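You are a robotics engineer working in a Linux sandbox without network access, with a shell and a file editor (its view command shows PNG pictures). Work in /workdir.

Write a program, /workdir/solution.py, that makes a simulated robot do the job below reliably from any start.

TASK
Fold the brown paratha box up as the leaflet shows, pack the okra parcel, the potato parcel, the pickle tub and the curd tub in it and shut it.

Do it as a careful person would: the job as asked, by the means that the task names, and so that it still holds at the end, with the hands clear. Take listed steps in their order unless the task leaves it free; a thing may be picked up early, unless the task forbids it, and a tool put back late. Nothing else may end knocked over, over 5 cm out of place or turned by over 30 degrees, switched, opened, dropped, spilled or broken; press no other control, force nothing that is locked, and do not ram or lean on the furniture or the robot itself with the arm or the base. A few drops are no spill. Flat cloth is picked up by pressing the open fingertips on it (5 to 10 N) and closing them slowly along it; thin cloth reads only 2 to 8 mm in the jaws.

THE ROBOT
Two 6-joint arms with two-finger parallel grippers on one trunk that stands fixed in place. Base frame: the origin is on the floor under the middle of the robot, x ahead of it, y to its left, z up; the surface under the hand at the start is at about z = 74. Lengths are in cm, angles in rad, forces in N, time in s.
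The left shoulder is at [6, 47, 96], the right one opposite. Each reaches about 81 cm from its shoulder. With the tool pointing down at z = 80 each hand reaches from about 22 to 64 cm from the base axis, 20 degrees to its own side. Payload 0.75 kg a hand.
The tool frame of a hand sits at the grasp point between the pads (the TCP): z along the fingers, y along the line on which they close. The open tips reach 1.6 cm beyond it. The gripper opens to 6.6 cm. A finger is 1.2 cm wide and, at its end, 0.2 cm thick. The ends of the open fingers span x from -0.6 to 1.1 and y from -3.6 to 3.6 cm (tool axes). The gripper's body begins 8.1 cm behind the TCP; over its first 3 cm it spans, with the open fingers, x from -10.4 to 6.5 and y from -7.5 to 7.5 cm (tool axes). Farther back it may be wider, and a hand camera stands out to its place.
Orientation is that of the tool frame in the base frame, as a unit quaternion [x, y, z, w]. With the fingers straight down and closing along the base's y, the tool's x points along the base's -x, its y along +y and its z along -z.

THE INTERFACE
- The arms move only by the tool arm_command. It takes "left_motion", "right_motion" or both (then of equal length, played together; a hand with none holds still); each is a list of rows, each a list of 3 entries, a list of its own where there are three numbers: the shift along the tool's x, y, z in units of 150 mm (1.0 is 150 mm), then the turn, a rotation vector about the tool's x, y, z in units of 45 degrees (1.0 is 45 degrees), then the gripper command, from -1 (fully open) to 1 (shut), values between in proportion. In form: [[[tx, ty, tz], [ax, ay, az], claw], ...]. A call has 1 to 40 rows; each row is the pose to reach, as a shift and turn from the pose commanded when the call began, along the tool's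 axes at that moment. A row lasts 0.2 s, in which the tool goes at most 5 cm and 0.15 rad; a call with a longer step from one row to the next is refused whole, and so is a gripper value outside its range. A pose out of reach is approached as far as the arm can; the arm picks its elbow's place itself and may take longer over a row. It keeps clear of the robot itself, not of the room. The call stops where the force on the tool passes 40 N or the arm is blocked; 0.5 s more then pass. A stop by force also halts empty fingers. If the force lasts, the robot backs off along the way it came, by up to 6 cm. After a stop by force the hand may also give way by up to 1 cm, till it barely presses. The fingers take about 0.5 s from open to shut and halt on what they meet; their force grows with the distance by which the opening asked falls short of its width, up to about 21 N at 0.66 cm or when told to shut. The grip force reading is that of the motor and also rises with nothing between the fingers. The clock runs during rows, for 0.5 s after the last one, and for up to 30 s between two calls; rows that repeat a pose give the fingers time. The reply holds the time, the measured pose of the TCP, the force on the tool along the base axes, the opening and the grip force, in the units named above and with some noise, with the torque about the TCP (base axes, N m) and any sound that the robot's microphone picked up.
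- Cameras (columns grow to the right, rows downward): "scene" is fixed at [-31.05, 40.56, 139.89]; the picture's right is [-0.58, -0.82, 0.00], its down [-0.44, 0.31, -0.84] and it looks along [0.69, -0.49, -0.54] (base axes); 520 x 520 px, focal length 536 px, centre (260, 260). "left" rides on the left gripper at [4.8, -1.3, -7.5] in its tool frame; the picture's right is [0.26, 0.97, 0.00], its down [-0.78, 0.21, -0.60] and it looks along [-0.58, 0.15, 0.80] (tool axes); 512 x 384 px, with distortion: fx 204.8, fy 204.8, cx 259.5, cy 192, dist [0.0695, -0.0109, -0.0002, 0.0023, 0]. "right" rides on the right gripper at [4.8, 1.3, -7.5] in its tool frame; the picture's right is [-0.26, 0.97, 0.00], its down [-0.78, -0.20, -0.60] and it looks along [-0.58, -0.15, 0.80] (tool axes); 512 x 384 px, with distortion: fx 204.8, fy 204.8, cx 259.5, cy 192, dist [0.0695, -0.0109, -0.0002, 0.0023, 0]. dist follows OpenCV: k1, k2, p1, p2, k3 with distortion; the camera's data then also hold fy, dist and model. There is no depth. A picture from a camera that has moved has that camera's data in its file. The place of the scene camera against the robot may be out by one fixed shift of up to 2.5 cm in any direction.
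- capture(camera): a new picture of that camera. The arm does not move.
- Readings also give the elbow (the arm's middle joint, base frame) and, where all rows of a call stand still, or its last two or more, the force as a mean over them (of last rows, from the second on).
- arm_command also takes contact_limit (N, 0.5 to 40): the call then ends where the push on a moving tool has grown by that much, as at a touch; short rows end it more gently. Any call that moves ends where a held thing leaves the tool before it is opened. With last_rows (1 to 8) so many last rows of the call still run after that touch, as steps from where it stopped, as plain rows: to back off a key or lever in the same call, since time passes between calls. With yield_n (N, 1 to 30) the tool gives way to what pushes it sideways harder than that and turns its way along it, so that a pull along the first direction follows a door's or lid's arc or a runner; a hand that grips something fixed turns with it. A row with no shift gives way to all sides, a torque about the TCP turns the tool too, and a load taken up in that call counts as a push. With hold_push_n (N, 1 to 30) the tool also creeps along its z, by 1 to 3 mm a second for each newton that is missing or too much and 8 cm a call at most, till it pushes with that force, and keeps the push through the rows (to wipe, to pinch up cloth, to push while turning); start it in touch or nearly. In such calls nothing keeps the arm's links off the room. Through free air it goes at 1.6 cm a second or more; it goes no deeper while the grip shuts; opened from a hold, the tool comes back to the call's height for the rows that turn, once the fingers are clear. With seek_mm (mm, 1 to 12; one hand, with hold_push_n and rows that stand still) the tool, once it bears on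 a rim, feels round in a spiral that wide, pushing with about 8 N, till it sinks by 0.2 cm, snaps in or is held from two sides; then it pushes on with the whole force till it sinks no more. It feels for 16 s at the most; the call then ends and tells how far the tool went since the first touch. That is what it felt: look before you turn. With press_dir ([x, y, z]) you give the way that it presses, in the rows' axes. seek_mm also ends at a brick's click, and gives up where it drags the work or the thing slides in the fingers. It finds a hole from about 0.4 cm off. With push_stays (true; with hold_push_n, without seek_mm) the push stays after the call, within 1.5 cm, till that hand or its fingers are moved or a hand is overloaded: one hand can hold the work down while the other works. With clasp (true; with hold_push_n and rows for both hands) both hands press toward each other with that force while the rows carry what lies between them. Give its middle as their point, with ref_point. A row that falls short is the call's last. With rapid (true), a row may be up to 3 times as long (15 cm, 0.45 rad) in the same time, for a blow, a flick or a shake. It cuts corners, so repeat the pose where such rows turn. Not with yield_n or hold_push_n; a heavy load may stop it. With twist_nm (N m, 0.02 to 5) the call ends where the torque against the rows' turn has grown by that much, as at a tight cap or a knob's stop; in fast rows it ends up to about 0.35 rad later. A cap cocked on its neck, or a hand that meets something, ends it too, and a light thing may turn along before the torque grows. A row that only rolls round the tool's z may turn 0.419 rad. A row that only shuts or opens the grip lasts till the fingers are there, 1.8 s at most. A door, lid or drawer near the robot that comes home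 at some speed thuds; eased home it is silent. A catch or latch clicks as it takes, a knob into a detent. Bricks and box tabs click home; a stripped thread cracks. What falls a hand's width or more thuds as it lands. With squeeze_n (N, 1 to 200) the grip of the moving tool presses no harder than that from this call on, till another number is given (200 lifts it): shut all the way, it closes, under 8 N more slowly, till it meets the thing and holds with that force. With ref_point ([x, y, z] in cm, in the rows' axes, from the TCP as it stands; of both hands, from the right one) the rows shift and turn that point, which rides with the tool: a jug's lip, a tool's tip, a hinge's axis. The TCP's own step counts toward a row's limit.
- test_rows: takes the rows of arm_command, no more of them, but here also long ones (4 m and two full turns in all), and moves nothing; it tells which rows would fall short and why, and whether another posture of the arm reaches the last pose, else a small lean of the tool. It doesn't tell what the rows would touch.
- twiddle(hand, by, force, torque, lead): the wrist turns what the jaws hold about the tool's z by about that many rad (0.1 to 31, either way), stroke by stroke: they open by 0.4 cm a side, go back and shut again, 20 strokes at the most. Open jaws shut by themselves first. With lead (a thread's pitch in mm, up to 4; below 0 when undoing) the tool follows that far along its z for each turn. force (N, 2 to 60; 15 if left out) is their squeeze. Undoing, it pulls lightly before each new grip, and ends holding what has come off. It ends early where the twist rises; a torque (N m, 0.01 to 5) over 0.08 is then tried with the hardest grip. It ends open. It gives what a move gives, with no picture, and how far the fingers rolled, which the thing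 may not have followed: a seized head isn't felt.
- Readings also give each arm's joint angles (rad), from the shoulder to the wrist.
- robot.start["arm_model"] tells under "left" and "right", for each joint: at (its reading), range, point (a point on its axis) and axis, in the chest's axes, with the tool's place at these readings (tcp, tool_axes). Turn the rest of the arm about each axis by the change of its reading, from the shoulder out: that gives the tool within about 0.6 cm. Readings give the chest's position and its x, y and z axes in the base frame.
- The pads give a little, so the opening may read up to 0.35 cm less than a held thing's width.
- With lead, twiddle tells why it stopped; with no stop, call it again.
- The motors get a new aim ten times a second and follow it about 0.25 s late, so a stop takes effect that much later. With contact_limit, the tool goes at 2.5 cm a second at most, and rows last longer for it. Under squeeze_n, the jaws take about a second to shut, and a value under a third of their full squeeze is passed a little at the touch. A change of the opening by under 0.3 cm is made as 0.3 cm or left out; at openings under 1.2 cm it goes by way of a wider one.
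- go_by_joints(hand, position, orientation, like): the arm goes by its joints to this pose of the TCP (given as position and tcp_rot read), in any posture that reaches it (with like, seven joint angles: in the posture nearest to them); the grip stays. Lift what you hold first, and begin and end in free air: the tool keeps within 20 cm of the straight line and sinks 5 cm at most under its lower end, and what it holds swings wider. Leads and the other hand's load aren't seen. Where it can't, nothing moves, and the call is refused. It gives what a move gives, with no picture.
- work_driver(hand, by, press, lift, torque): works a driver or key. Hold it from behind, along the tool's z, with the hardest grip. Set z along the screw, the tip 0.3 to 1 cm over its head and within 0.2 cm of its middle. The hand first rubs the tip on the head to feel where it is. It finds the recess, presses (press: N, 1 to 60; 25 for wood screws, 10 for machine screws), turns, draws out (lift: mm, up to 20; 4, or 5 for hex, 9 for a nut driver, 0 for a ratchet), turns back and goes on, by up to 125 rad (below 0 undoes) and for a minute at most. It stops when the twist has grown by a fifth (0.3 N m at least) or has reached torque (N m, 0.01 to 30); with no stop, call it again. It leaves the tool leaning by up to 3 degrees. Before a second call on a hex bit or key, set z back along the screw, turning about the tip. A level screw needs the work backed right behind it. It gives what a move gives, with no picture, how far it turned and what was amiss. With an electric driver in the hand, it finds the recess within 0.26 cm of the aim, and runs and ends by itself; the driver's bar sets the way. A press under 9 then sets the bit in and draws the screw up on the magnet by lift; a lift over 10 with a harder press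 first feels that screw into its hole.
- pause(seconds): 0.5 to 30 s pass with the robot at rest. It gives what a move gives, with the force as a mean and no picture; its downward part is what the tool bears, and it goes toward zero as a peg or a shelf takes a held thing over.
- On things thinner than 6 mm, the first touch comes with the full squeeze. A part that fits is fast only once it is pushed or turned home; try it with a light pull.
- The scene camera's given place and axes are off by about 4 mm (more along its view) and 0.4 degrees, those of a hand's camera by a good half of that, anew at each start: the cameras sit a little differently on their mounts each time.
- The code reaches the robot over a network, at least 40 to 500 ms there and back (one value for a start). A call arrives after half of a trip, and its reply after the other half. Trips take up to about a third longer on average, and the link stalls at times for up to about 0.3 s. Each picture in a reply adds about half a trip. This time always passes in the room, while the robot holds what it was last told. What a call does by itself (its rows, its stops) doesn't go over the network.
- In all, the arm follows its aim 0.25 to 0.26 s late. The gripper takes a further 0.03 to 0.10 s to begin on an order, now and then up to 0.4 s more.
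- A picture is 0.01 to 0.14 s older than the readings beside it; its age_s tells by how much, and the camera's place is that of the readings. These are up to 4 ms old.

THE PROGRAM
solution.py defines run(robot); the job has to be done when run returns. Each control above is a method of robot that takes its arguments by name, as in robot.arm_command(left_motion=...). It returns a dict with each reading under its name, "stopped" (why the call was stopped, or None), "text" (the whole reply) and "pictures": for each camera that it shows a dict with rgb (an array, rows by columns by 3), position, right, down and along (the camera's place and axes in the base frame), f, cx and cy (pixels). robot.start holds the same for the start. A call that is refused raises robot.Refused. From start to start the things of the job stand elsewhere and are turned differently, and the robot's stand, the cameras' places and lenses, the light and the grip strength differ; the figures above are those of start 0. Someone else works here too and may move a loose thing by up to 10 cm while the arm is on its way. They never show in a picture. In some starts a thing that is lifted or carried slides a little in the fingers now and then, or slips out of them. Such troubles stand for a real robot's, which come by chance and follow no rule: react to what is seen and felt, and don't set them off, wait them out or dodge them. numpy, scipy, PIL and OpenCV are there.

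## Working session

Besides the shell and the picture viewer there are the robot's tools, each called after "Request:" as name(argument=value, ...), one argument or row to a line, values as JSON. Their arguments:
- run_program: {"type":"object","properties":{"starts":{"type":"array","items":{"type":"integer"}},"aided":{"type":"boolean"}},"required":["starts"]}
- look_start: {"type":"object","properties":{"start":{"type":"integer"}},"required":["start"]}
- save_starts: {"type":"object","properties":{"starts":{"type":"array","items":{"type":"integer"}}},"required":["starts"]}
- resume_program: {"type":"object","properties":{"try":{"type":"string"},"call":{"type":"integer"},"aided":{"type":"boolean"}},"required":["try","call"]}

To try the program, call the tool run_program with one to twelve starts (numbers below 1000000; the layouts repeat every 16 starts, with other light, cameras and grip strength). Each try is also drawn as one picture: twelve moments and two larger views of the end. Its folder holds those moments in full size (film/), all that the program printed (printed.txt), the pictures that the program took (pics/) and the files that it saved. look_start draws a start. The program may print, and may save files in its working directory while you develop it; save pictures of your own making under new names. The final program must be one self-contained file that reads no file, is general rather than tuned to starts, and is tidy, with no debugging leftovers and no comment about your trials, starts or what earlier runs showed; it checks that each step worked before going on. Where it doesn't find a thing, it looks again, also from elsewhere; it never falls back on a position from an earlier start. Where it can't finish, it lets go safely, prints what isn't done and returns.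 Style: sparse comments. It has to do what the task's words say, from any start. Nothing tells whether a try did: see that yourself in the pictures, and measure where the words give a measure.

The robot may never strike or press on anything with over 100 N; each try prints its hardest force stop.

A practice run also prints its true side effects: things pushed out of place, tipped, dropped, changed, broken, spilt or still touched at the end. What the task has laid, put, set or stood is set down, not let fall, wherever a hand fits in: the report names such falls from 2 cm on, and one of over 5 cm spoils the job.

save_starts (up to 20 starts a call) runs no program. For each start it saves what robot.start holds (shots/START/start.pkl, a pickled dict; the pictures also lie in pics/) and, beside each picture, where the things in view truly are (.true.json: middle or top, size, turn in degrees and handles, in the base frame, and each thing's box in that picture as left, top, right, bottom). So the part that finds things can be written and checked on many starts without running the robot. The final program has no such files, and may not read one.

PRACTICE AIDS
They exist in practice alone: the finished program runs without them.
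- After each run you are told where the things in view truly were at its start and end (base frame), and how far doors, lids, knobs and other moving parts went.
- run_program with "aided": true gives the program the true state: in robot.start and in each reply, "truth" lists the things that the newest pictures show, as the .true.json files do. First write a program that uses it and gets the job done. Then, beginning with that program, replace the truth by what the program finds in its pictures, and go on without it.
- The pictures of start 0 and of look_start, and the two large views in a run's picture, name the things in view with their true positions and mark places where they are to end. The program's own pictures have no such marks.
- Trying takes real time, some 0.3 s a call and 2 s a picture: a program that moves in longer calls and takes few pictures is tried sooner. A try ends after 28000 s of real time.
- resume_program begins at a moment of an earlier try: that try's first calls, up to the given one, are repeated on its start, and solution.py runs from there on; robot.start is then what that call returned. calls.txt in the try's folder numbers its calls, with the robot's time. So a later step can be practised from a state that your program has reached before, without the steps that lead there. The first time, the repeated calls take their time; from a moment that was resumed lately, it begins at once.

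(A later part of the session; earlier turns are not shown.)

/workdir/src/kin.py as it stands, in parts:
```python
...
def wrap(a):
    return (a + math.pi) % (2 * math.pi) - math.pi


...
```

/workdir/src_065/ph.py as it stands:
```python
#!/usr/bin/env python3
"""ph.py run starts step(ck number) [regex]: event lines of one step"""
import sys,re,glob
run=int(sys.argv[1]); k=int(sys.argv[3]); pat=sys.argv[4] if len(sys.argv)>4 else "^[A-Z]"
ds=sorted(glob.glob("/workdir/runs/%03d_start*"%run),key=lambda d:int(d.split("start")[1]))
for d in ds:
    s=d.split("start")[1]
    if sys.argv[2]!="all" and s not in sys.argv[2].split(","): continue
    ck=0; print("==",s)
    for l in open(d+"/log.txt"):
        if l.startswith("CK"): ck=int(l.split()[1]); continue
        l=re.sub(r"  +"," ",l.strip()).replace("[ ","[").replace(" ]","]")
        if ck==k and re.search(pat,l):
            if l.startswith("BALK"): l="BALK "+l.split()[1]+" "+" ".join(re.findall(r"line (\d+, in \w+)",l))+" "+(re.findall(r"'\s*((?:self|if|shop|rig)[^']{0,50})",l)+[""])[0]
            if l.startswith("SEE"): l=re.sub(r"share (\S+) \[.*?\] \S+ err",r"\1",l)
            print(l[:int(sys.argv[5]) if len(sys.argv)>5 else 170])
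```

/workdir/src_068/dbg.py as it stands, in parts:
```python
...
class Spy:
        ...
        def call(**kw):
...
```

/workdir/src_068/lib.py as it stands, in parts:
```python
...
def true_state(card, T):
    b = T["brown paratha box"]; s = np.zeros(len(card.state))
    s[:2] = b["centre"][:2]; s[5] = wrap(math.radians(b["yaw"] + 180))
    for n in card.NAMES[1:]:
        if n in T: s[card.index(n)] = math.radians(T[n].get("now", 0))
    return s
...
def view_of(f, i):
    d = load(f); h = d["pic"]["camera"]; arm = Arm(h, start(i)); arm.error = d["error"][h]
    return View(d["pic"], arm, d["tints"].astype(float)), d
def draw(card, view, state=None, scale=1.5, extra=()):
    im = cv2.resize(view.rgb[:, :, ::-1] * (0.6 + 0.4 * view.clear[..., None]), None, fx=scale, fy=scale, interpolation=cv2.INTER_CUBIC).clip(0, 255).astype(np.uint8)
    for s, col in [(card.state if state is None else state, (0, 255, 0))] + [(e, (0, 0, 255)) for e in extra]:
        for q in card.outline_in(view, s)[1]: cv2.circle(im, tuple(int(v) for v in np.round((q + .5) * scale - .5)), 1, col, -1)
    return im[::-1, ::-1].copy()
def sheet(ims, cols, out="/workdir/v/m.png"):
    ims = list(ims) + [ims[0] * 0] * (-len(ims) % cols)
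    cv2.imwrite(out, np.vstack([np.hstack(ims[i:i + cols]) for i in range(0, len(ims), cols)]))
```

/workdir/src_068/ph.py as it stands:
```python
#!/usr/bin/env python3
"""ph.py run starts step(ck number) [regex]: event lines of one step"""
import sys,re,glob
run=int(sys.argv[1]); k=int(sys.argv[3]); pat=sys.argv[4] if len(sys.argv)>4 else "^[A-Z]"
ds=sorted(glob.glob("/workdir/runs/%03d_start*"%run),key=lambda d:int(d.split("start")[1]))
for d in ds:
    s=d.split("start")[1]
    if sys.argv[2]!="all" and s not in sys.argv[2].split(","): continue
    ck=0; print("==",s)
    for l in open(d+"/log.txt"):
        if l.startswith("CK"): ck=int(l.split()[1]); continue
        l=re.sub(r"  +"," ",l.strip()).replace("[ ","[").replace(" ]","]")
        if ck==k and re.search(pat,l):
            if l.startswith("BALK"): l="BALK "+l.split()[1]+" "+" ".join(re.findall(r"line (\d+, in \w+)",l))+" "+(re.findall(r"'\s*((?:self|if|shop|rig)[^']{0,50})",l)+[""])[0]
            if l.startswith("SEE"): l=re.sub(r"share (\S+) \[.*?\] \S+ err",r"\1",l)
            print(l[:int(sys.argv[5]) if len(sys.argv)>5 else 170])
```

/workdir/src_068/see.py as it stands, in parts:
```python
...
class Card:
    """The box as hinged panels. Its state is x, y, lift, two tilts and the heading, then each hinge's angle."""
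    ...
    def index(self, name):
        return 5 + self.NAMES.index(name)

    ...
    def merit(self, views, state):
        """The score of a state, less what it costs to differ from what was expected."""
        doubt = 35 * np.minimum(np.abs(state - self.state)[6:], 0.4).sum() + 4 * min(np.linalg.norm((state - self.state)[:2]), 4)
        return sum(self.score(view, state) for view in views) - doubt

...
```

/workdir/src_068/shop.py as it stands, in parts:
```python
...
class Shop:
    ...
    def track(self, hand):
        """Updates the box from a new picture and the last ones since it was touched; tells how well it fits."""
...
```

```bash
cd /workdir/src; ./lg.py 68 9 909 934 bw,l,lf,llw,rlw,lbe,rbe | cut -c1-170; ./lg.py 68 14 1054 1072 bw,l,lf,llw,rlw,lbe,rbe | cut -c1-190;  ./lg.py 68 22 979 991 bw,l,lf,llw,rlw,lbe,rbe | cut -c1-190; grep "^1069 \|^1068 " ../runs/068_start14/log.txt | cut -c1-330
```

```text
SEE 909 recheck share 0.00 [ 34.84 -26.02] 20 err [-0.06 -0.62] -0.6
ITEM 909 curd tub True 0.67 [29.9, -22.2, 75.6] err [-0.09 -0.11 0. ]
PLAN 909 shut the lid with its flaps inside here (0,) slack 1.6 room 3.8
910 r13 -4.9,-4.5,19.7 e0.0,0.0,0.1 F4,1,-0 g6.55/0  | 34.9,-25.4 21 bw=19 lbe=89 l=4 rbe=89 rlw=93
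SEE 911 r1 share 0.99 [ 34.65 -25.75] 21 err [-0.25 -0.35] -0.4 ls=90/90
912 r12 -0.5,-37.0,17.0 e-0.3,-0.1,0.1 F1,-1,2 g2.03/0  | 34.9,-25.4 21 bw=19 lbe=89 llw=89 l=4 lf=60 rbe=89 rlw=93
913 r6 -0.1,-32.0,2.3 e0.0,0.4,-0.2 F5,-5,-4 g0.0/23  | 34.9,-25.4 21 bw=19 lbe=89 llw=89 l=5 lf=66 rbe=89 rlw=93
914 r32 -0.0,1.3,13.8 e-0.1,0.0,0.1 F1,-1,-2 g0.0/23  | 34.7,-25.0 21 llw=89 l=59 lf=59 rlw=93 MOVED okra parcel [36.7, -30.6, 75.4] y112 t0 MOVED potato parcel [34.5, -2
915 r3 0.1,3.9,15.6 e-0.0,-0.1,0.1 F0,1,-3 g6.5/0  | 34.7,-25.0 21 llw=89 l=59 lf=58 rlw=93
916 l16 6.7,26.1,19.7 e-0.2,-0.2,0.7 F1,-0,1 g6.47/0  | 34.7,-25.0 21 llw=89 l=58 lf=58 rlw=93
SEE 917 l1 share 0.99 [ 34.56 -25.56] 19 err [-0.14 -0.56] -1.9 bw=91/19 l=58/58 lf=60/58 ls=90/90
918 l7 -0.2,23.3,23.0 e-0.2,-0.2,1.0 F1,-2,-2 g6.47/0  | 34.7,-25.0 21 llw=89 l=58 lf=58 rlw=93
SEE 919 l2 share 0.99 [ 34.53 -25.51] 19 err [-0.17 -0.51] -1.9 bw=89/19 l=60/58 lf=61/58 ls=90/90
920 r9 0.4,6.9,12.1 e0.1,0.3,0.3 F-3,-1,1 g6.5/0  | 34.7,-25.0 21 llw=89 l=68 lf=60 rlw=93
921 r1 0.3,6.7,11.7 e-0.0,0.1,-0.0 F-0,-0,1 g6.5/0  | 34.7,-25.0 21 llw=89 l=69 lf=65 rlw=93
922 r7 0.3,6.4,11.0 e0.0,0.4,-0.0 F-3,-1,0 g4.76/1  | 34.7,-25.0 21 llw=89 l=74 lf=98 rlw=93
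923 r12 0.3,7.2,8.2 e0.0,0.4,0.0 F-2,-1,1 g4.76/0  | 34.7,-25.1 21 llw=89 l=83 lf=100 rlw=93
924 r2 0.3,7.2,7.6 e-0.0,0.1,-0.2 F5,4,-0 g5.33/0  | 34.7,-25.1 21 llw=89 l=84 lf=93 rlw=93
925 r14 0.3,6.2,7.1 e0.1,0.0,0.0 F-4,-2,1 g2.99/0  | 34.9,-25.5 20 llw=89 l=91 lf=89 rlw=93 MOVED okra parcel [36.8, -30.9, 75.4] y112 t0 MOVED potato parcel [34.6, -25.3
926 r2 0.1,6.1,6.7 e-0.0,-0.1,-0.4 F0,-0,2 g2.99/0  | 34.9,-25.5 20 llw=89 l=92 lf=88 rlw=93
927 r2 0.1,6.2,8.7 e-0.1,-0.0,-0.3 F-0,0,-4 g2.99/0  | 34.9,-25.5 20 llw=89 l=92 lf=88 rlw=93
928 r4 0.2,6.3,20.8 e0.1,0.1,-0.1 F1,-0,-3 g2.99/0  | 34.9,-25.5 20 llw=89 l=92 lf=88 rlw=93
929 l6 7.0,24.9,19.9 e-0.1,-0.1,0.9 F-1,5,1 g6.47/0  | 34.9,-25.5 20 llw=89 l=92 lf=88 rlw=93
SEE 930 l1 share 0.95 [ 34.87 -26.16] 20 err [-0.03 -0.66] -0.5 bw=95/19 l=86/92 lf=77/88 ls=90/90
931 l6 -0.9,23.1,23.0 e-0.3,-0.1,1.0 F0,-5,-1 g6.47/0  | 34.9,-25.5 20 llw=89 l=92 lf=88 rlw=93
SEE 932 l2 share 1.00 [ 34.84 -26.16] 20 err [-0.06 -0.66] -0.2 bw=93/19 l=86/92 lf=89/88 ls=90/90
933 l11 16.9,61.2,28.4 e-0.2,-0.1,0.4 F3,-2,0 g6.47/0  | 34.9,-25.5 20 llw=89 l=92 lf=88 rlw=93
934 r10 -13.6,-23.2,28.2 e0.0,0.0,0.2 F4,-2,-0 g6.47/0  | 34.9,-25.5 20 bw=88 lbe=90 llw=89 l=92 lf=88 rbe=90 rlw=93
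SEE 1054 recheck share 0.00 [ 35.69 -25.83] 20 err [-0.21 -0.43] -0.7
ITEM 1054 curd tub True 0.65 [30.4, -21.3, 75.6] err [-0.18 -0.31 0. ]
PLAN 1054 shut the lid with its flaps inside here (0,) slack 1.6 room 4.7
1055 r12 -5.4,-4.2,19.7 e-0.4,0.0,0.1 F5,2,0 g6.53/0  | 35.9,-25.4 21 bw=20 lbe=90 rbe=88 rlw=94
SEE 1056 r1 share 0.97 [ 35.75 -25.79] 20 err [-0.15 -0.39] -1.0 ls=90/90
1057 r12 -0.7,-37.5,16.9 e-0.2,-0.1,-0.1 F-1,1,2 g2.25/0  | 35.9,-25.4 21 bw=20 lbe=90 llw=98 lf=61 rbe=88 rlw=94
1058 r6 -0.4,-32.2,1.9 e0.1,0.3,-0.6 F5,-5,-3 g0.0/22  | 35.9,-25.4 21 bw=20 lbe=90 llw=98 l=1 lf=69 rbe=88 rlw=94
1059 r1 -0.4,-32.3,2.7 e0.1,0.1,0.2 F5,-4,-4 g0.0/23  | 35.9,-25.4 21 bw=22 lbe=90 llw=98 l=1 lf=64 rbe=88 rlw=94
1060 r32 -0.0,1.4,14.3 e-0.2,-0.0,0.7 F0,-0,-1 g0.0/22  | 35.8,-25.3 21 llw=98 l=58 lf=61 rlw=94 MOVED okra parcel [38.0, -30.7, 75.4] y110 t0 MOVED potato parcel [35.8, -25.3, 75.4] y110 t0
1061 r3 -0.1,4.1,16.2 e-0.4,-0.1,0.7 F2,-0,-3 g6.53/1  | 35.8,-25.3 21 llw=98 l=58 lf=61 rlw=94
1062 l16 6.8,26.1,19.8 e-0.4,-0.3,0.8 F-0,-0,2 g6.55/0  | 35.8,-25.3 21 llw=98 l=57 lf=61 rlw=94
SEE 1063 l1 share 0.99 [ 35.63 -25.67] 19 err [-0.17 -0.37] -1.8 bw=91/22 l=56/57 lf=61/61 ls=90/90
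1064 l8 -1.4,20.8,23.2 e-0.2,0.1,1.2 F-0,5,0 g6.55/0  | 35.8,-25.2 21 llw=98 l=57 lf=61 rlw=94
SEE 1065 l2 share 0.97 [ 35.61 -25.66] 19 err [-0.19 -0.46] -1.8 bw=90/22 l=58/57 lf=62/61 ls=90/90
1066 r9 0.1,6.9,12.7 e-0.1,0.2,1.0 F-3,-1,0 g6.53/0  | 35.8,-25.2 21 llw=98 l=66 lf=63 rlw=94
1067 r1 0.3,6.8,11.9 e-0.0,0.2,0.1 F-3,-1,0 g6.53/1  | 35.8,-25.2 21 llw=98 l=69 lf=65 rlw=94
1068 r7 0.2,6.5,11.1 e-0.1,0.4,0.0 F-4,-0,3 g4.74/0  | 35.8,-25.3 21 llw=98 l=74 lf=100 rlw=94
1069 r12 0.2,6.7,10.5 e-0.1,-0.2,2.4 F-3,-1,1 g4.74/0 right hand out of reach, approached as f | 35.8,-25.3 21 llw=98 l=76 lf=101 rlw=94
BALK 1069 [' File "solution.py", line 1655, in do', ' self.move(*(self.tucking(k, *station) for station in stations), step=0.3)', ' ~~~~~~~~~^^^^^^^^^
1070 r5 0.3,6.8,11.6 e0.1,0.1,0.3 F1,1,-2 g6.53/0  | 35.8,-25.3 21 llw=98 l=72 lf=86 rlw=94
1071 r6 0.4,7.0,12.2 e0.1,-1.3,-8.9 F1,0,-2 g6.53/0 right hand out of reach, approached as f | 35.8,-25.3 21 llw=98 l=71 lf=81 rlw=94
PLAN 1071 shut the lid with its flaps inside here (0,) slack 1.5 room 4.7
1072 l12 17.5,61.4,28.3 e0.3,0.2,0.3 F3,-2,0 g6.55/0  | 35.8,-25.3 21 llw=98 l=70 lf=80 rlw=94
SEE 979 recheck share 0.00 [ 34.85 -24.47] 17 err [-0.45 -0.07] -0.1
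ITEM 979 curd tub True 0.66 [30.3, -20.4, 75.6] err [-0.49 0.07 0. ]
PLAN 979 shut the lid with its flaps inside here (0,) slack 2.0 room 4.1
980 r12 -4.9,-4.1,19.7 e0.1,-0.2,0.2 F5,2,1 g6.48/0  | 35.3,-24.4 17 bw=19 lbe=90 rbe=86 rlw=91
SEE 981 r1 share 0.98 [ 34.93 -24.44] 17 err [-0.37 -0.04] -0.3 ls=90/90
982 r12 -0.4,-37.2,17.1 e-0.2,-0.2,0.1 F-2,3,1 g2.18/0  | 35.3,-24.4 17 bw=19 lbe=90 llw=93 lf=63 rbe=86 rlw=91
983 r6 0.0,-31.7,2.6 e0.2,0.4,0.1 F5,-5,-3 g0.0/18  | 35.3,-24.4 17 bw=19 lbe=90 llw=93 lf=67 rbe=86 rlw=91
984 r32 0.1,-2.7,13.9 e0.2,-0.2,0.3 F0,-1,-2 g0.0/18  | 34.1,-20.0 17 bw=90 lbe=90 llw=93 l=46 lf=63 rbe=90 rlw=91 MOVED okra parcel [35.8, -25.6, 75.4] y107 t0 MOVED potato parcel [34.0, -2
985 r3 0.0,-0.1,15.8 e0.1,-0.2,0.3 F0,-1,-4 g6.46/0  | 34.0,-19.9 17 bw=90 llw=93 l=50 lf=63 rlw=91
986 l16 6.8,22.2,20.1 e0.1,-0.1,1.1 F0,-1,2 g6.56/0  | 34.0,-19.9 17 bw=90 llw=93 l=49 lf=63 rlw=91
SEE 987 l1 share 0.83 [ 37.31 -31.05] 13 err [ 3.31 -11.15] -3.7 bw=94/90 l=55/49 lf=63/63 ls=90/90
988 l8 -3.1,11.3,23.4 e-0.4,0.1,1.4 F1,6,-1 g6.56/0  | 34.0,-19.9 17 bw=90 llw=93 l=49 lf=63 rlw=91
SEE 989 l1 share 0.33 [ 34.56 -18.79] 9 err [0.56 1.11] -7.8 bw=89/90 l=61/49 lf=63/63 ls=90/90
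BALK 989 [' File "solution.py", line 1061, in carry_out', ' work.do(*option)', ' ~~~~~~~^^^^^^^^^', ' File "solution.py", line 1651, in do']
990 r5 0.3,-0.3,17.1 e0.2,-0.2,0.3 F-0,0,-3 g6.46/0  | 34.0,-19.9 17 bw=90 llw=93 l=46 lf=63 rlw=91
991 r3 0.2,-2.4,20.7 e0.1,-0.1,0.3 F1,0,-4 g6.47/0  | 34.0,-19.9 17 bw=83 lbe=90 llw=93 l=39 lf=63 rbe=89 rlw=91
PLAN 991 shut the lid with its flaps inside here (0,) slack 2.0 room 4.9
1068 t1700.6 r 7 at [ 33.66 -19.11  85.08] err [-0.21  0.35  0.02] [ 0.4 -0.1  0.1] F [-3.8 -1.6  2.8] gap 4.74 0.2 | [35.8, -25.3, 74.1] 21  fw=90 iw=94 lfe=90 llw=98 ls=90 l=74 lf=100 rfe=90 rlw=94 wt=85
1069 t1702.2 r 12 at [ 33.59 -18.98  84.51] err [-0.05 -0.21  2.38] [7.5 2.3 0.1] F [-2.3 -1.6  1. ] gap 4.74 0.5 right hand out of reach, approached as far as the arm can: row 4 (row 4: the arm would meet the other arm; sho | [35.8, -25.3, 74.1] 21  fw=90 iw=94 lfe=90 llw=98 ls=90 l=76 lf=101 rfe=90 rlw=94 wt=85
```

```bash
cd /workdir/src; cat t15.py t12.py lib.py b1.py; python3 t15.py 68:22:987,68:22:989,68:9:917,68:9:919 2
```

```text
from lib import *
ims=[]
for a in sys.argv[1].split(","):
    run,i,n=map(int,a.split(":"))
    f=sorted(glob.glob(f"/workdir/runs/{run:03d}_start{i}/p*.pkl"),key=lambda f:abs(int(f[-8:-4])-int(n)))[0]
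    v,d=view_of(f,i); c=Card(); s=true_state(c,d["truth"])
    s=c.refine([v],s,np.r_[3,3,0,0,0,0.2,np.zeros(len(c.hinges))],(7,4,3,2))[0]
    im=draw(c,v,s,float(sys.argv[3]) if len(sys.argv)>3 else 1); cv2.putText(im,"%d:%s"%(i,f[-8:-4]),(5,20),0,0.6,(255,255,0),2); ims.append(im)
sheet(ims,int(sys.argv[2]) if len(sys.argv)>2 else 3)
from lib import *
run,i=int(sys.argv[1]),int(sys.argv[2]); ims=[]
for n in sys.argv[3].split(","):
    f=sorted(glob.glob(f"/workdir/runs/{run:03d}_start{i}/p*.pkl"),key=lambda f:abs(int(f[-8:-4])-int(n)))[0]
    v,d=view_of(f,i); c=Card(); c.state=d["state"]
    im=draw(c,v,true_state(c,d["truth"]),float(sys.argv[5]) if len(sys.argv)>5 else 1.0,[c.state]); cv2.putText(im,f[-8:-4],(5,20),0,0.6,(255,255,0),2); ims.append(im)
sheet(ims,int(sys.argv[4]) if len(sys.argv)>4 else 3)
"""Offline harness."""
import os, sys, pickle, glob, time, json
D = os.path.dirname(os.path.abspath(__file__))
for _f in os.environ.get("PARTS", "kin.py rig.py see.py eyes.py room.py shop.py works.py items.py pack.py job.py").split():
    if os.path.exists(f"{D}/{_f}"): exec(compile(open(f"{D}/{_f}").read(), _f, "exec"))
np.set_printoptions(precision=2, suppress=True, linewidth=200)
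def start(i): return pickle.load(open(f"/workdir/shots/{i % 16}/start.pkl", "rb"))
class Fake:
    def __init__(s, i): s.start = start(i)
def load(f):
    d = pickle.load(open(f, "rb"))
    if d["pic"]["rgb"].ndim < 3: d["pic"]["rgb"] = cv2.imdecode(d["pic"]["rgb"], 1)
    return d
def true_state(card, T):
    b = T["brown paratha box"]; s = np.zeros(len(card.state))
    s[:2] = b["centre"][:2]; s[5] = wrap(math.radians(b["yaw"] + 180))
    for n in card.NAMES[1:]:
        if n in T: s[card.index(n)] = math.radians(T[n].get("now", 0))
    return s
def replay(run, i, last=20):
    fs = sorted(glob.glob(f"/workdir/runs/{run:03d}_start{i}/p*.pkl"))[:last]
    ds = [load(f) for f in fs]
    rig = Rig(Fake(i)); E = Eyes(rig)
    for h in HANDS: rig.arms[h].error = ds[-1]["error"][h]
    E.card.state = ds[-1]["state"]
    V = [View(d["pic"], rig.arms[d["pic"]["camera"]], E.tints[d["pic"]["camera"]]) for d in ds if d["pic"]["camera"] in HANDS]
    return rig, E, V, ds[-1]["truth"]
def view_of(f, i):
    d = load(f); h = d["pic"]["camera"]; arm = Arm(h, start(i)); arm.error = d["error"][h]
    return View(d["pic"], arm, d["tints"].astype(float)), d
def draw(card, view, state=None, scale=1.5, extra=()):
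    im = cv2.resize(view.rgb[:, :, ::-1] * (0.6 + 0.4 * view.clear[..., None]), None, fx=scale, fy=scale, interpolation=cv2.INTER_CUBIC).clip(0, 255).astype(np.uint8)
    for s, col in [(card.state if state is None else state, (0, 255, 0))] + [(e, (0, 0, 255)) for e in extra]:
        for q in card.outline_in(view, s)[1]: cv2.circle(im, tuple(int(v) for v in np.round((q + .5) * scale - .5)), 1, col, -1)
    return im[::-1, ::-1].copy()
def sheet(ims, cols, out="/workdir/v/m.png"):
    ims = list(ims) + [ims[0] * 0] * (-len(ims) % cols)
    cv2.imwrite(out, np.vstack([np.hstack(ims[i:i + cols]) for i in range(0, len(ims), cols)]))
"""discriminative power of the score, hinge by hinge"""
from lib import *
from multiprocessing import Pool
import collections
B=pickle.load(open("bench.pkl","rb"))[::int(sys.argv[1])]
RANGE={"side":(0,111),"ear":(-28,120),"wing":(0,111),"flap":(0,111),"front wall":(0,70),"inner wall":(0,111),"back wall":(0,96),"lid":(-20,99)}
def one(a):
    f,i,step=a; v,d=view_of(f,i); c=Card(); s=true_state(c,d["truth"]); n=int(f[-8:-4])
    s=c.refine([v],s,np.r_[3,3,0,0,0,0.2,np.zeros(len(c.hinges))],(7,4,3,2))[0]; out=[]
    names=list(d["unsure"]) if len(sys.argv)<3 else [k for k in c.NAMES if re.search(sys.argv[2],k)]
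    for name in names:
        if name in d["locked"] or name not in d["truth"] or d["truth"][name]["call"]!=n: continue
        lo,hi=next(r for k,r in RANGE.items() if name.endswith(k)); true=math.degrees(s[c.index(name)])
        A=np.arange(lo,hi+1,3.0); S=[]
        for x in A:
            t=s.copy(); t[c.index(name)]=math.radians(x); S.append(c.score(v,t))
        S=np.array(S); near=np.abs(A-true)<=7; far=np.abs(A-true)>12
        if near.any(): out.append((name,f[-27:-4].split("/",1)[-1] if 0 else "%d:%d:%d"%(int(f.split("/")[-2][:3]),i,n),round(true),int(A[far][S[far].argmax()]),S[near].max()-S[far].max()))
    return out
t=time.time()
with Pool(2) as p: R=sum(p.map(one,B),[])
G=collections.defaultdict(list)
for r in R: G[re.sub("left |right ","",r[0])].append(r)
for k,v in G.items():
    m=np.array([r[-1] for r in v]); print(k,len(v),"wrong %d weak %d"%((m<0).sum(),((m>=0)&(m<8)).sum()),"median %.0f"%np.median(m)," ".join("%s %s %d>%d %.0f;"%(r[1],r[0][0],*r[2:]) for r in sorted(v,key=lambda r:r[-1])[:int(os.environ.get("N",5))]))
print("%.0f s"%(time.time()-t))
```

View /workdir/src/v/m.png

```text
The path /workdir/src/v/m.png does not exist. Please provide a valid path.
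```

View /workdir/v/m.png

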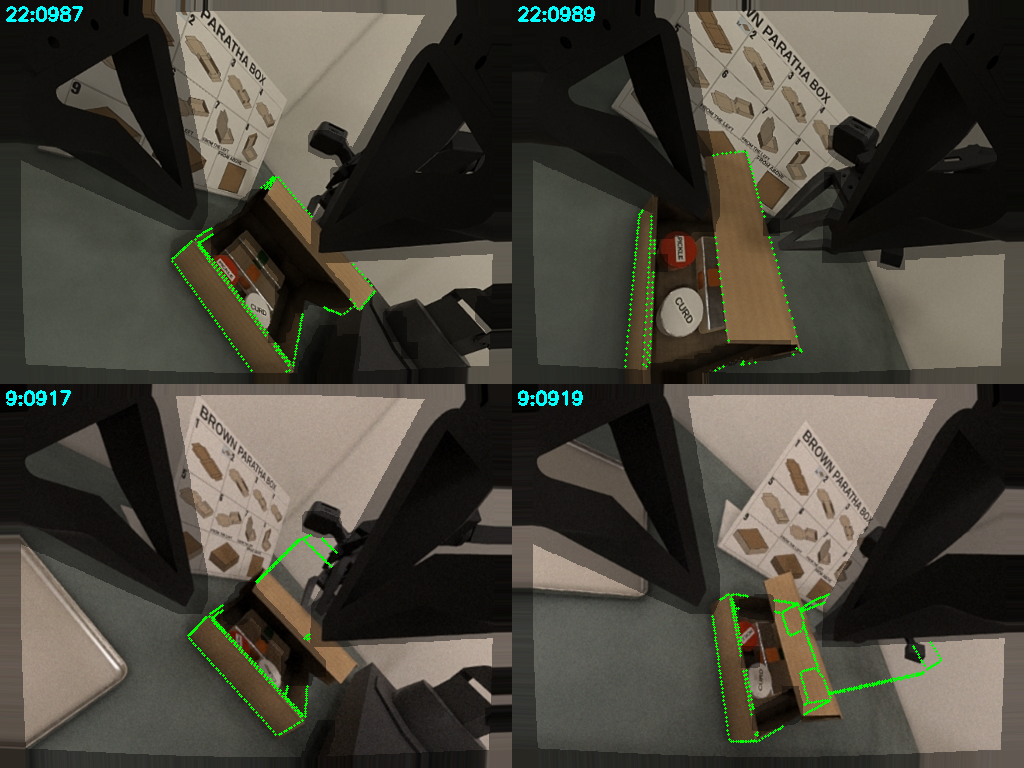

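```bash
cd /workdir/src; cat > t17.py <<'EOF'
"""t17.py run start call[,call] : replay tracker with candidates"""
from lib import *
run,i=int(sys.argv[1]),int(sys.argv[2]); V=[]; c=Card(); ims=[]
_m=Card.merit
for k,n in enumerate(sys.argv[3].split(",")):
    f=sorted(glob.glob(f"/workdir/runs/{run:03d}_start{i}/p*.pkl"),key=lambda f:abs(int(f[-8:-4])-int(n)))[0]
    v,d=view_of(f,i); V.append(v)
    if k==0: c.state=d["state"].copy()
    c.locked=d["locked"]; uns={n:s for n,s in d["unsure"].items() if n not in c.locked}; T=true_state(c,d["truth"])
    show=lambda s:"%s %.0f "%(s[:2],math.degrees(wrap(s[5])))+" ".join("%s=%.0f"%(n[-9:],math.degrees(s[c.index(n)])) for n in uns)
    print("prior",show(c.state)); print("true ",show(T), "merit %.0f"%c.merit(V,c.refine(V,T,np.r_[3,3,0,0,0,0.2,np.full(len(c.hinges),0.03)],(7,4,3,2))[0]))
    _r=c.refine
    def refine(views,state,spread,windows,first=None):
        out=_r(views,state,spread,windows,first); print("   ",windows,show(state),"->",show(out[0]),"share %.2f merit %.0f"%(out[2],c.merit(views,out[0]))); return out
    c.refine=refine; t=time.time(); sh=c.track(V,uns); del c.refine
    print("got  ",show(c.state),sh,"%.1fs"%(time.time()-t)); ims.append(draw(c,v,T,1.0,[c.state]))
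sheet(ims,2)
EOF
python3 t17.py 68 22 987
```

```text
prior [ 34.35 -22.52] 17 back wall=90 lid=52 lid flap=63
true  [ 34.  -19.9] 17 back wall=90 lid=49 lid flap=63 merit 76
    (7, 5) [ 34.35 -22.52] 17 back wall=90 lid=52 lid flap=63 -> [ 34.4  -23.02] 14 back wall=90 lid=52 lid flap=63 share 0.40 merit -389
    (7, 4, 3, 2) [ 34.4  -23.02] 14 back wall=90 lid=52 lid flap=63 -> [ 34.55 -23.42] 14 back wall=90 lid=52 lid flap=63 share 0.60 merit -429
    (7, 4, 3, 2) [ 34.55 -23.42] 14 back wall=90 lid=52 lid flap=63 -> [ 34.69 -23.65] 15 back wall=91 lid=52 lid flap=63 share 0.62 merit -442
    (20, 14, 9, 5) [ 34.35 -22.52] 17 back wall=90 lid=52 lid flap=63 -> [ 34.59 -23.43] 15 back wall=90 lid=52 lid flap=63 share 0.27 merit -426
    (7, 4, 3, 2) [ 34.59 -23.43] 15 back wall=90 lid=52 lid flap=61 -> [ 34.68 -23.65] 15 back wall=90 lid=53 lid flap=63 share 0.62 merit -442
    (7, 4, 3, 2) [ 34.68 -23.65] 15 back wall=90 lid=53 lid flap=63 -> [ 34.69 -23.65] 15 back wall=90 lid=53 lid flap=63 share 0.62 merit -442
    (14, 9, 5) [ 36.35 -35.52] -3 back wall=90 lid=52 lid flap=63 -> [ 37.07 -33.14] -5 back wall=90 lid=52 lid flap=63 share 0.20 merit -522
    (7, 4, 3, 2) [ 37.07 -33.14] -5 back wall=96 lid=55 lid flap=63 -> [ 36.93 -32.  ] 3 back wall=94 lid=56 lid flap=63 share 0.68 merit -125
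    (7, 4, 3, 2) [ 36.93 -32.  ] 3 back wall=94 lid=56 lid flap=63 -> [ 37.31 -31.09] 13 back wall=94 lid=55 lid flap=63 share 0.81 merit -84
    (3, 2) [ 37.31 -31.09] 13 back wall=94 lid=55 lid flap=63 -> [ 37.31 -31.05] 13 back wall=94 lid=55 lid flap=63 share 0.83 merit -88
got   [ 37.31 -31.05] 13 back wall=94 lid=55 lid flap=63 0.8275862068965517 0.5s
```

```bash
cd /workdir/src; cat b0.py b2.py; nproc; ./ph.py 68 15 6 '^[A-Z]' 170 | head -40; ./ph.py 68 20,21 9 '^(ROUTE|BRING|BALK|FAIL|PLAN|ITEM)' 150 | head -90
```

```text
"""builds a bench of pictures with refined true states"""
from lib import *
out=[]
for d in sorted(glob.glob("/workdir/runs/065_start*")):
    i=int(d.split("start")[1]); L=open(d+"/log.txt").read()
    sees={int(m) for m in re.findall(r"^SEE (\d+) [lr] share",L,re.M)}
    cks=[int(m) for m in re.findall(r"^CK \d+ call (\d+)",L,re.M)]
    for f in sorted(glob.glob(d+"/p*.pkl")):
        n=int(f[-8:-4])
        if n not in sees: continue
        D=load(f); T=D["truth"]; b=T["brown paratha box"]
        if b["tilt"]>1.5 or n-b["call"]>1 or abs(b["centre"][2]-74.1)>0.15: continue
        c=Card(); s=true_state(c,T)
        if np.abs((s-D["state"])[:2]).max()>6: continue
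        out.append((f,i,sum(n>k for k in cks)))
print(len(out),np.bincount([o[2] for o in out])); pickle.dump(out,open("bench.pkl","wb"))
from lib import *
B=pickle.load(open("bench.pkl","rb"))[::3]; R=[]
for f,i,step in B:
    v,d=view_of(f,i); c=Card(); s=true_state(c,d["truth"]); n=int(f[-8:-4])
    s=c.refine([v],s,np.r_[3,3,0,0,0,0.2,np.zeros(len(c.hinges))],(7,4,3,2))[0]
    P=c.placed(c.edge_panel,c.edge,s); px=v.project(P); al=v.project(c.placed(c.edge_panel,c.edge+0.5*c.tangent,s))-px; ln=np.linalg.norm(al,axis=1)+1e-9; nn=al[:,::-1]*(1,-1)/ln[:,None]
    seen=(v.sample(v.clear,px)>0.5)&c.creased; seen[seen]=~c.hidden(P[seen],v.p,s)
    for k in set(c.edge_panel[seen]):
        m=seen&(c.edge_panel==k); name=c.NAMES[k]
        if m.sum()<6 or d["truth"].get(name,{}).get("call")!=n or name=="wall top": continue
        prof=v.sample(v.colours[0],px[m,None]+np.array([-5,-3,0,3,5])[:,None]*nn[m,None])
        R.append((k,abs(math.degrees(s[5+k])),np.abs(np.median(prof[:,:2].mean(1)-prof[:,3:].mean(1))),np.median(np.abs(prof[:,:2].mean(1)-prof[:,3:].mean(1))),np.median(v.edge_profile(px[m],nn[m],vec(-1.2,0,1.2)).max(1))))
R=np.array(R)
for lo,hi in ((0,3),(3,10),(10,18),(18,28),(28,45),(45,70),(70,120)):
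    m=(R[:,1]>=lo)&(R[:,1]<hi); print(lo,hi,m.sum(),*[np.percentile(R[m,j],(5,25,50,75,95)).round(3).tolist() for j in (2,3,4)])
2
== 15
PLAN 472 fold the left lid wing here (20, 2) slack -1.5 room 4.3 -> [39. -14. -20.05] (0, 0, 1)
SEE 474 r3 0.97 [-0.34 0.02] 0.3
SEE 483 r1 0.99 [-0.34 -0.] -0.0 ls=90/90
TAKE 492 left lid wing rest 0 inside 1.6 depth 0.20 skew 10 first 0.07 6 0
BEND 493 to 51
SEE 495 r1 1.00 [-0.28 0.07] -0.6 ls=90/90 llw=21/22
SEE 497 r2 0.97 [-0.29 0.01] -0.9 ls=90/90 llw=21/22
PLAN 497 fold the left lid wing here (10, 0) slack 2.0 room 3.8
TAKE 502 left lid wing rest 21 inside 2.3 depth 1.67 skew 10
BEND 507 to 78
SEE 509 r1 1.00 [-0.38 0.06] -0.1 llw=39/38
SEE 511 r2 0.96 [-0.47 -0.13] -0.3 llw=42/38
PLAN 511 fold the left lid wing here (10, 2) slack 1.5 room 4.2
TAKE 515 left lid wing rest 42 inside 3.4 depth 3.07 skew 10
BEND 526 to 174
SEE 528 r1 0.97 [-0.28 -0.06] 0.4 llw=95/94
SEE 530 r2 1.00 [-0.41 -0.1] 0.1 llw=95/94
PLAN 530 fold the lid flap here (10, 2) slack 2.0 room -2.3 -> [40. -12.5 -8.02] (0, 0, 1)
SEE 532 r3 0.98 [-0.35 0.04] 0.3
SEE 545 r1 1.00 [-0.23 0.31] -0.4 ls=90/90
TAKE 555 lid flap rest 0 inside 1.9 depth 0.17 skew 0 first 0.07 6 0
BEND 556 to 51
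SEE 558 r1 1.00 [-0.29 0.49] -0.4 lf=22/22 ls=90/90
SEE 560 r2 1.00 [-0.31 0.32] -0.3 lf=22/22 ls=90/90
PLAN 560 fold the lid flap here (0, 0) slack 2.0 room 4.2
TAKE 566 lid flap rest 22 inside 2.2 depth 1.80 skew 0
BEND 574 to 118
SEE 576 r1 1.00 [-0.17 0.71] -0.2 lf=62/64
SEE 578 r2 1.00 [-0.32 0.3] 0.3 lf=65/64
PLAN 578 fold the right lid wing here (0, 2) slack 0.3 room 3.8
SEE 580 r3 1.00 [-0.57 0.08] 0.5
TAKE 589 right lid wing rest 0 inside 1.5 depth 0.23 skew 0 first 0.14 13 0.8
BEND 590 to 51
SEE 592 r1 1.00 [-0.37 0.] 0.3 rlw=23/20
SEE 594 r2 0.98 [-0.46 0.03] 0.3 rlw=22/20
PLAN 594 fold the right lid wing here (0, 0) slack 0.6 room 3.7
TAKE 601 right lid wing rest 22 inside 2.2 depth 1.68 skew 0
BEND 606 to 79
SEE 609 r1 0.32 [1.99 11.6] -20.2 l=-1/-7 rlw=38/38
== 20
PLAN 903 pack the box here (0,) slack 1.1 room 5.5 -> [35. -26. 20.06] (0, 0, 1)
ITEM 919 okra parcel True 0.79 [63.8, 14.5, 75.6] err [-0.4 -0.55 0.] 0
ITEM 919 potato parcel True 0.79 [58.0, 18.1, 75.6] err [-0.3 -0.6 0.] 1
ITEM 919 curd tub True 0.89 [51.4, 7.7, 75.8] err [-0.35 -0.4 0.]
ROUTE 919 okra parcel left (0, 17) [63.4 13.95 74.4 328.02] [34. 4. 74. 0.]
ITEM 921 okra parcel True 0.92 [63.8, 14.5, 75.6] err [-0.05 -0.65 0.] 0
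BRING 930 okra parcel False 2.05
BRING 930 okra parcel False 2.05
ITEM 935 okra parcel True 0.89 [63.6, 14.6, 75.6] err [-0.13 -0.62 0.] 0
ITEM 935 potato parcel True 0.89 [58.0, 18.1, 75.6] err [-0.13 -0.62 0.] 1
ITEM 935 pickle tub True 0.88 [57.5, 3.9, 75.8] err [-0.13 -0.42 0.]
ROUTE 935 okra parcel left (0, -17) [63.47 13.98 74.4 148.01] [34. 0. 74. 0.]
ITEM 937 okra parcel True 0.93 [63.6, 14.6, 75.6] err [-0.03 -0.62 0.] 0
BRING 944 okra parcel False 3.24
BRING 944 okra parcel False 3.24
ITEM 949 okra parcel True 0.88 [63.4, 14.7, 75.6] err [-0.17 -0.61 0.] 0
ITEM 949 potato parcel True 0.90 [57.9, 18.1, 75.6] err [-0.02 -0.56 0.] -1
ITEM 949 pickle tub True 0.88 [57.5, 3.9, 75.8] err [-0.22 -0.36 0.]
ROUTE 949 okra parcel left (0, 17) [63.23 14.09 74.4 328.02] [34. 4. 74. 0.]
ITEM 951 okra parcel True 0.93 [63.4, 14.7, 75.6] err [-0.07 -0.61 0.] 0
BALK 957 1962, in new 1801, in fetch 
ITEM 961 okra parcel True 0.89 [63.4, 14.7, 75.6] err [-0.17 -0.61 0.] 0
ITEM 961 potato parcel True 0.89 [57.9, 18.1, 75.6] err [-0.07 -0.51 0.] -1
ITEM 961 pickle tub True 0.89 [57.5, 3.9, 75.8] err [-0.17 -0.41 0.]
ROUTE 961 okra parcel left (0, -17) [63.23 14.09 74.4 148.01] [34. 0. 74. 0.]
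ITEM 963 okra parcel True 0.93 [63.4, 14.7, 75.6] err [-0.07 -0.61 0.] 0
BRING 969 okra parcel False 3.43
BRING 969 okra parcel False 3.43
ITEM 974 okra parcel True 0.89 [63.3, 14.8, 75.6] err [-0.16 -0.63 0.] -1
ITEM 974 potato parcel True 0.90 [57.8, 18.2, 75.6] err [-0.06 -0.63 0.] -1
ITEM 974 pickle tub True 0.89 [57.5, 3.9, 75.8] err [-0.16 -0.43 0.]
ROUTE 974 okra parcel left (-12, -17) [63.14 14.17 74.4 148.01] [34. -2. 74. 0.]
ITEM 976 okra parcel True 0.92 [63.3, 14.8, 75.6] err [-0.06 -0.63 0.] -1
BRING 983 okra parcel False 2.76
BRING 983 okra parcel False 2.76
ITEM 988 okra parcel True 0.88 [63.3, 14.7, 75.6] err [-0.19 -0.55 0.] -1
ITEM 988 potato parcel True 0.89 [57.8, 18.2, 75.6] err [0.01 -0.65 0.] -1
ITEM 988 pickle tub True 0.88 [57.5, 3.9, 75.8] err [-0.14 -0.4 0.]
ROUTE 988 okra parcel left (12, 17) [63.11 14.15 74.4 328.02] [34. 4. 74. 0.]
ITEM 990 okra parcel True 0.90 [63.3, 14.7, 75.6] err [-0.19 -0.55 0.] 1
BRING 999 okra parcel False 3.29
BRING 999 okra parcel False 3.29
ITEM 1004 okra parcel True 0.88 [63.2, 14.7, 75.6] err [-0.14 -0.58 0.] -1
ITEM 1004 potato parcel True 0.89 [57.8, 18.2, 75.6] err [-0.09 -0.58 0.] -1
ITEM 1004 pickle tub True 0.88 [57.5, 3.9, 75.8] err [-0.19 -0.38 0.]
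ITEM 1004 curd tub True 0.64 [51.4, 7.7, 75.8] err [10.16 11.67 0.]
ROUTE 1004 okra parcel left (0, 17) [63.06 14.12 74.4 330.02] [34. 4. 74. 0.]
ITEM 1006 okra parcel True 0.93 [63.2, 14.7, 75.6] err [-0.04 -0.58 0.] -1
BRING 1012 okra parcel False 3.15
BRING 1012 okra parcel False 3.15
ITEM 1017 okra parcel True 0.89 [63.3, 14.7, 75.6] err [-0.17 -0.6 0.] 0
ITEM 1017 potato parcel True 0.90 [57.8, 18.2, 75.6] err [-0.07 -0.6 0.] -1
ITEM 1017 pickle tub True 0.89 [57.5, 3.9, 75.8] err [-0.17 -0.4 0.]
ROUTE 1017 okra parcel left (0, -17) [63.13 14.1 74.4 150.01] [34. 0. 74. 0.]
ITEM 1019 okra parcel True 0.92 [63.3, 14.7, 75.6] err [-0.07 -0.6 0.] 0
BRING 1028 okra parcel False 2.62
BRING 1028 okra parcel False 2.62
ITEM 1033 okra parcel True 0.89 [63.4, 14.6, 75.6] err [-0.15 -0.57 0.] -1
ITEM 1033 potato parcel True 0.90 [57.8, 18.2, 75.6] err [-0.05 -0.57 0.] -1
ITEM 1033 pickle tub True 0.88 [57.5, 3.9, 75.8] err [-0.2 -0.42 0.]
ROUTE 1033 okra parcel left (0, 17) [63.25 14.03 74.4 330.02] [34. 4. 74. 0.]
ITEM 1035 okra parcel True 0.94 [63.4, 14.6, 75.6] err [-0.05 -0.57 0.] -1
BRING 1043 okra parcel False 3.13
BRING 1043 okra parcel False 3.13
ITEM 1048 okra parcel True 0.89 [63.2, 14.8, 75.6] err [-0.17 -0.68 0.] 0
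ITEM 1048 potato parcel True 0.90 [57.8, 18.2, 75.6] err [-0.07 -0.58 0.] -1
ITEM 1048 pickle tub True 0.88 [57.5, 3.9, 75.8] err [-0.22 -0.38 0.]
FAIL 1048 pack Trouble('could not pack the okra parcel')
BALK 1048 1061, in carry_out 1849, in do 
== 21
PLAN 962 pack the box here (0,) slack 2.0 room 2.9 -> [35. -26. 20.06] (0, 0, 1)
ITEM 976 okra parcel True 0.82 [58.0, 9.8, 75.6] err [-0.1 0.05 0.] 1
ITEM 976 potato parcel True 0.83 [53.0, 14.4, 75.6] err [-0.1 -0.05 0.] 1
ITEM 976 curd tub True 0.87 [44.5, 5.5, 75.8] err [0. 0.1 0.]
ROUTE 976 okra parcel left (12, 10) [57.9 9.85 74.4 317.02] [34. 4. 74. 0.]
ITEM 978 okra parcel True 0.92 [58.0, 9.8, 75.6] err [0. -0.2 0.] 1
BRING 989 okra parcel True 4.39
ITEM 992 okra parcel True 0.80 [34.5, 4.3, 77.1] err [-0.15 -0.05 -0.4] -2
ROUTE 992 okra parcel right (0, 0) [34.35 4.25 74. 172.01] [36.54 -30.99 74.2 109.49]
ITEM 995 okra parcel True 0.82 [34.5, 4.3, 77.1] err [-0.4 0.35 -0.4] 8
ROUTE 995 okra parcel right (0, 0) [34.1 4.65 74. 2.] [36.54 -30.99 74.2 109.49]
ITEM 997 okra parcel True 0.75 [34.5, 4.3, 77.1] err [-0.65 -0.5 -0.4] -15
ROUTE 997 okra parcel right (0, 0) [33.85 3.8 74. 159.01] [36.54 -30.99 74.2 109.49]
ITEM 999 okra parcel True 0.81 [34.5, 4.3, 77.1] err [-0.25 0.4 -0.4] 8
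ROUTE 999 okra parcel right (0, 0) [34.25 4.7 74. 2.] [36.54 -30.99 74.2 109.49]
ITEM 1001 okra parcel True 0.75 [34.5, 4.3, 77.1] err [-0.65 -0.55 -0.4] -17
ROUTE 1001 okra parcel right (0, 0) [33.85 3.75 74. 157.01] [36.54 -30.99 74.2 109.49]
ITEM 1003 okra parcel True 0.81 [34.5, 4.3, 77.1] err [-0.25 0.35 -0.4] 8
ROUTE 1003 okra parcel right (0, 0) [34.25 4.65 74. 2.] [36.54 -30.99 74.2 109.49]
```

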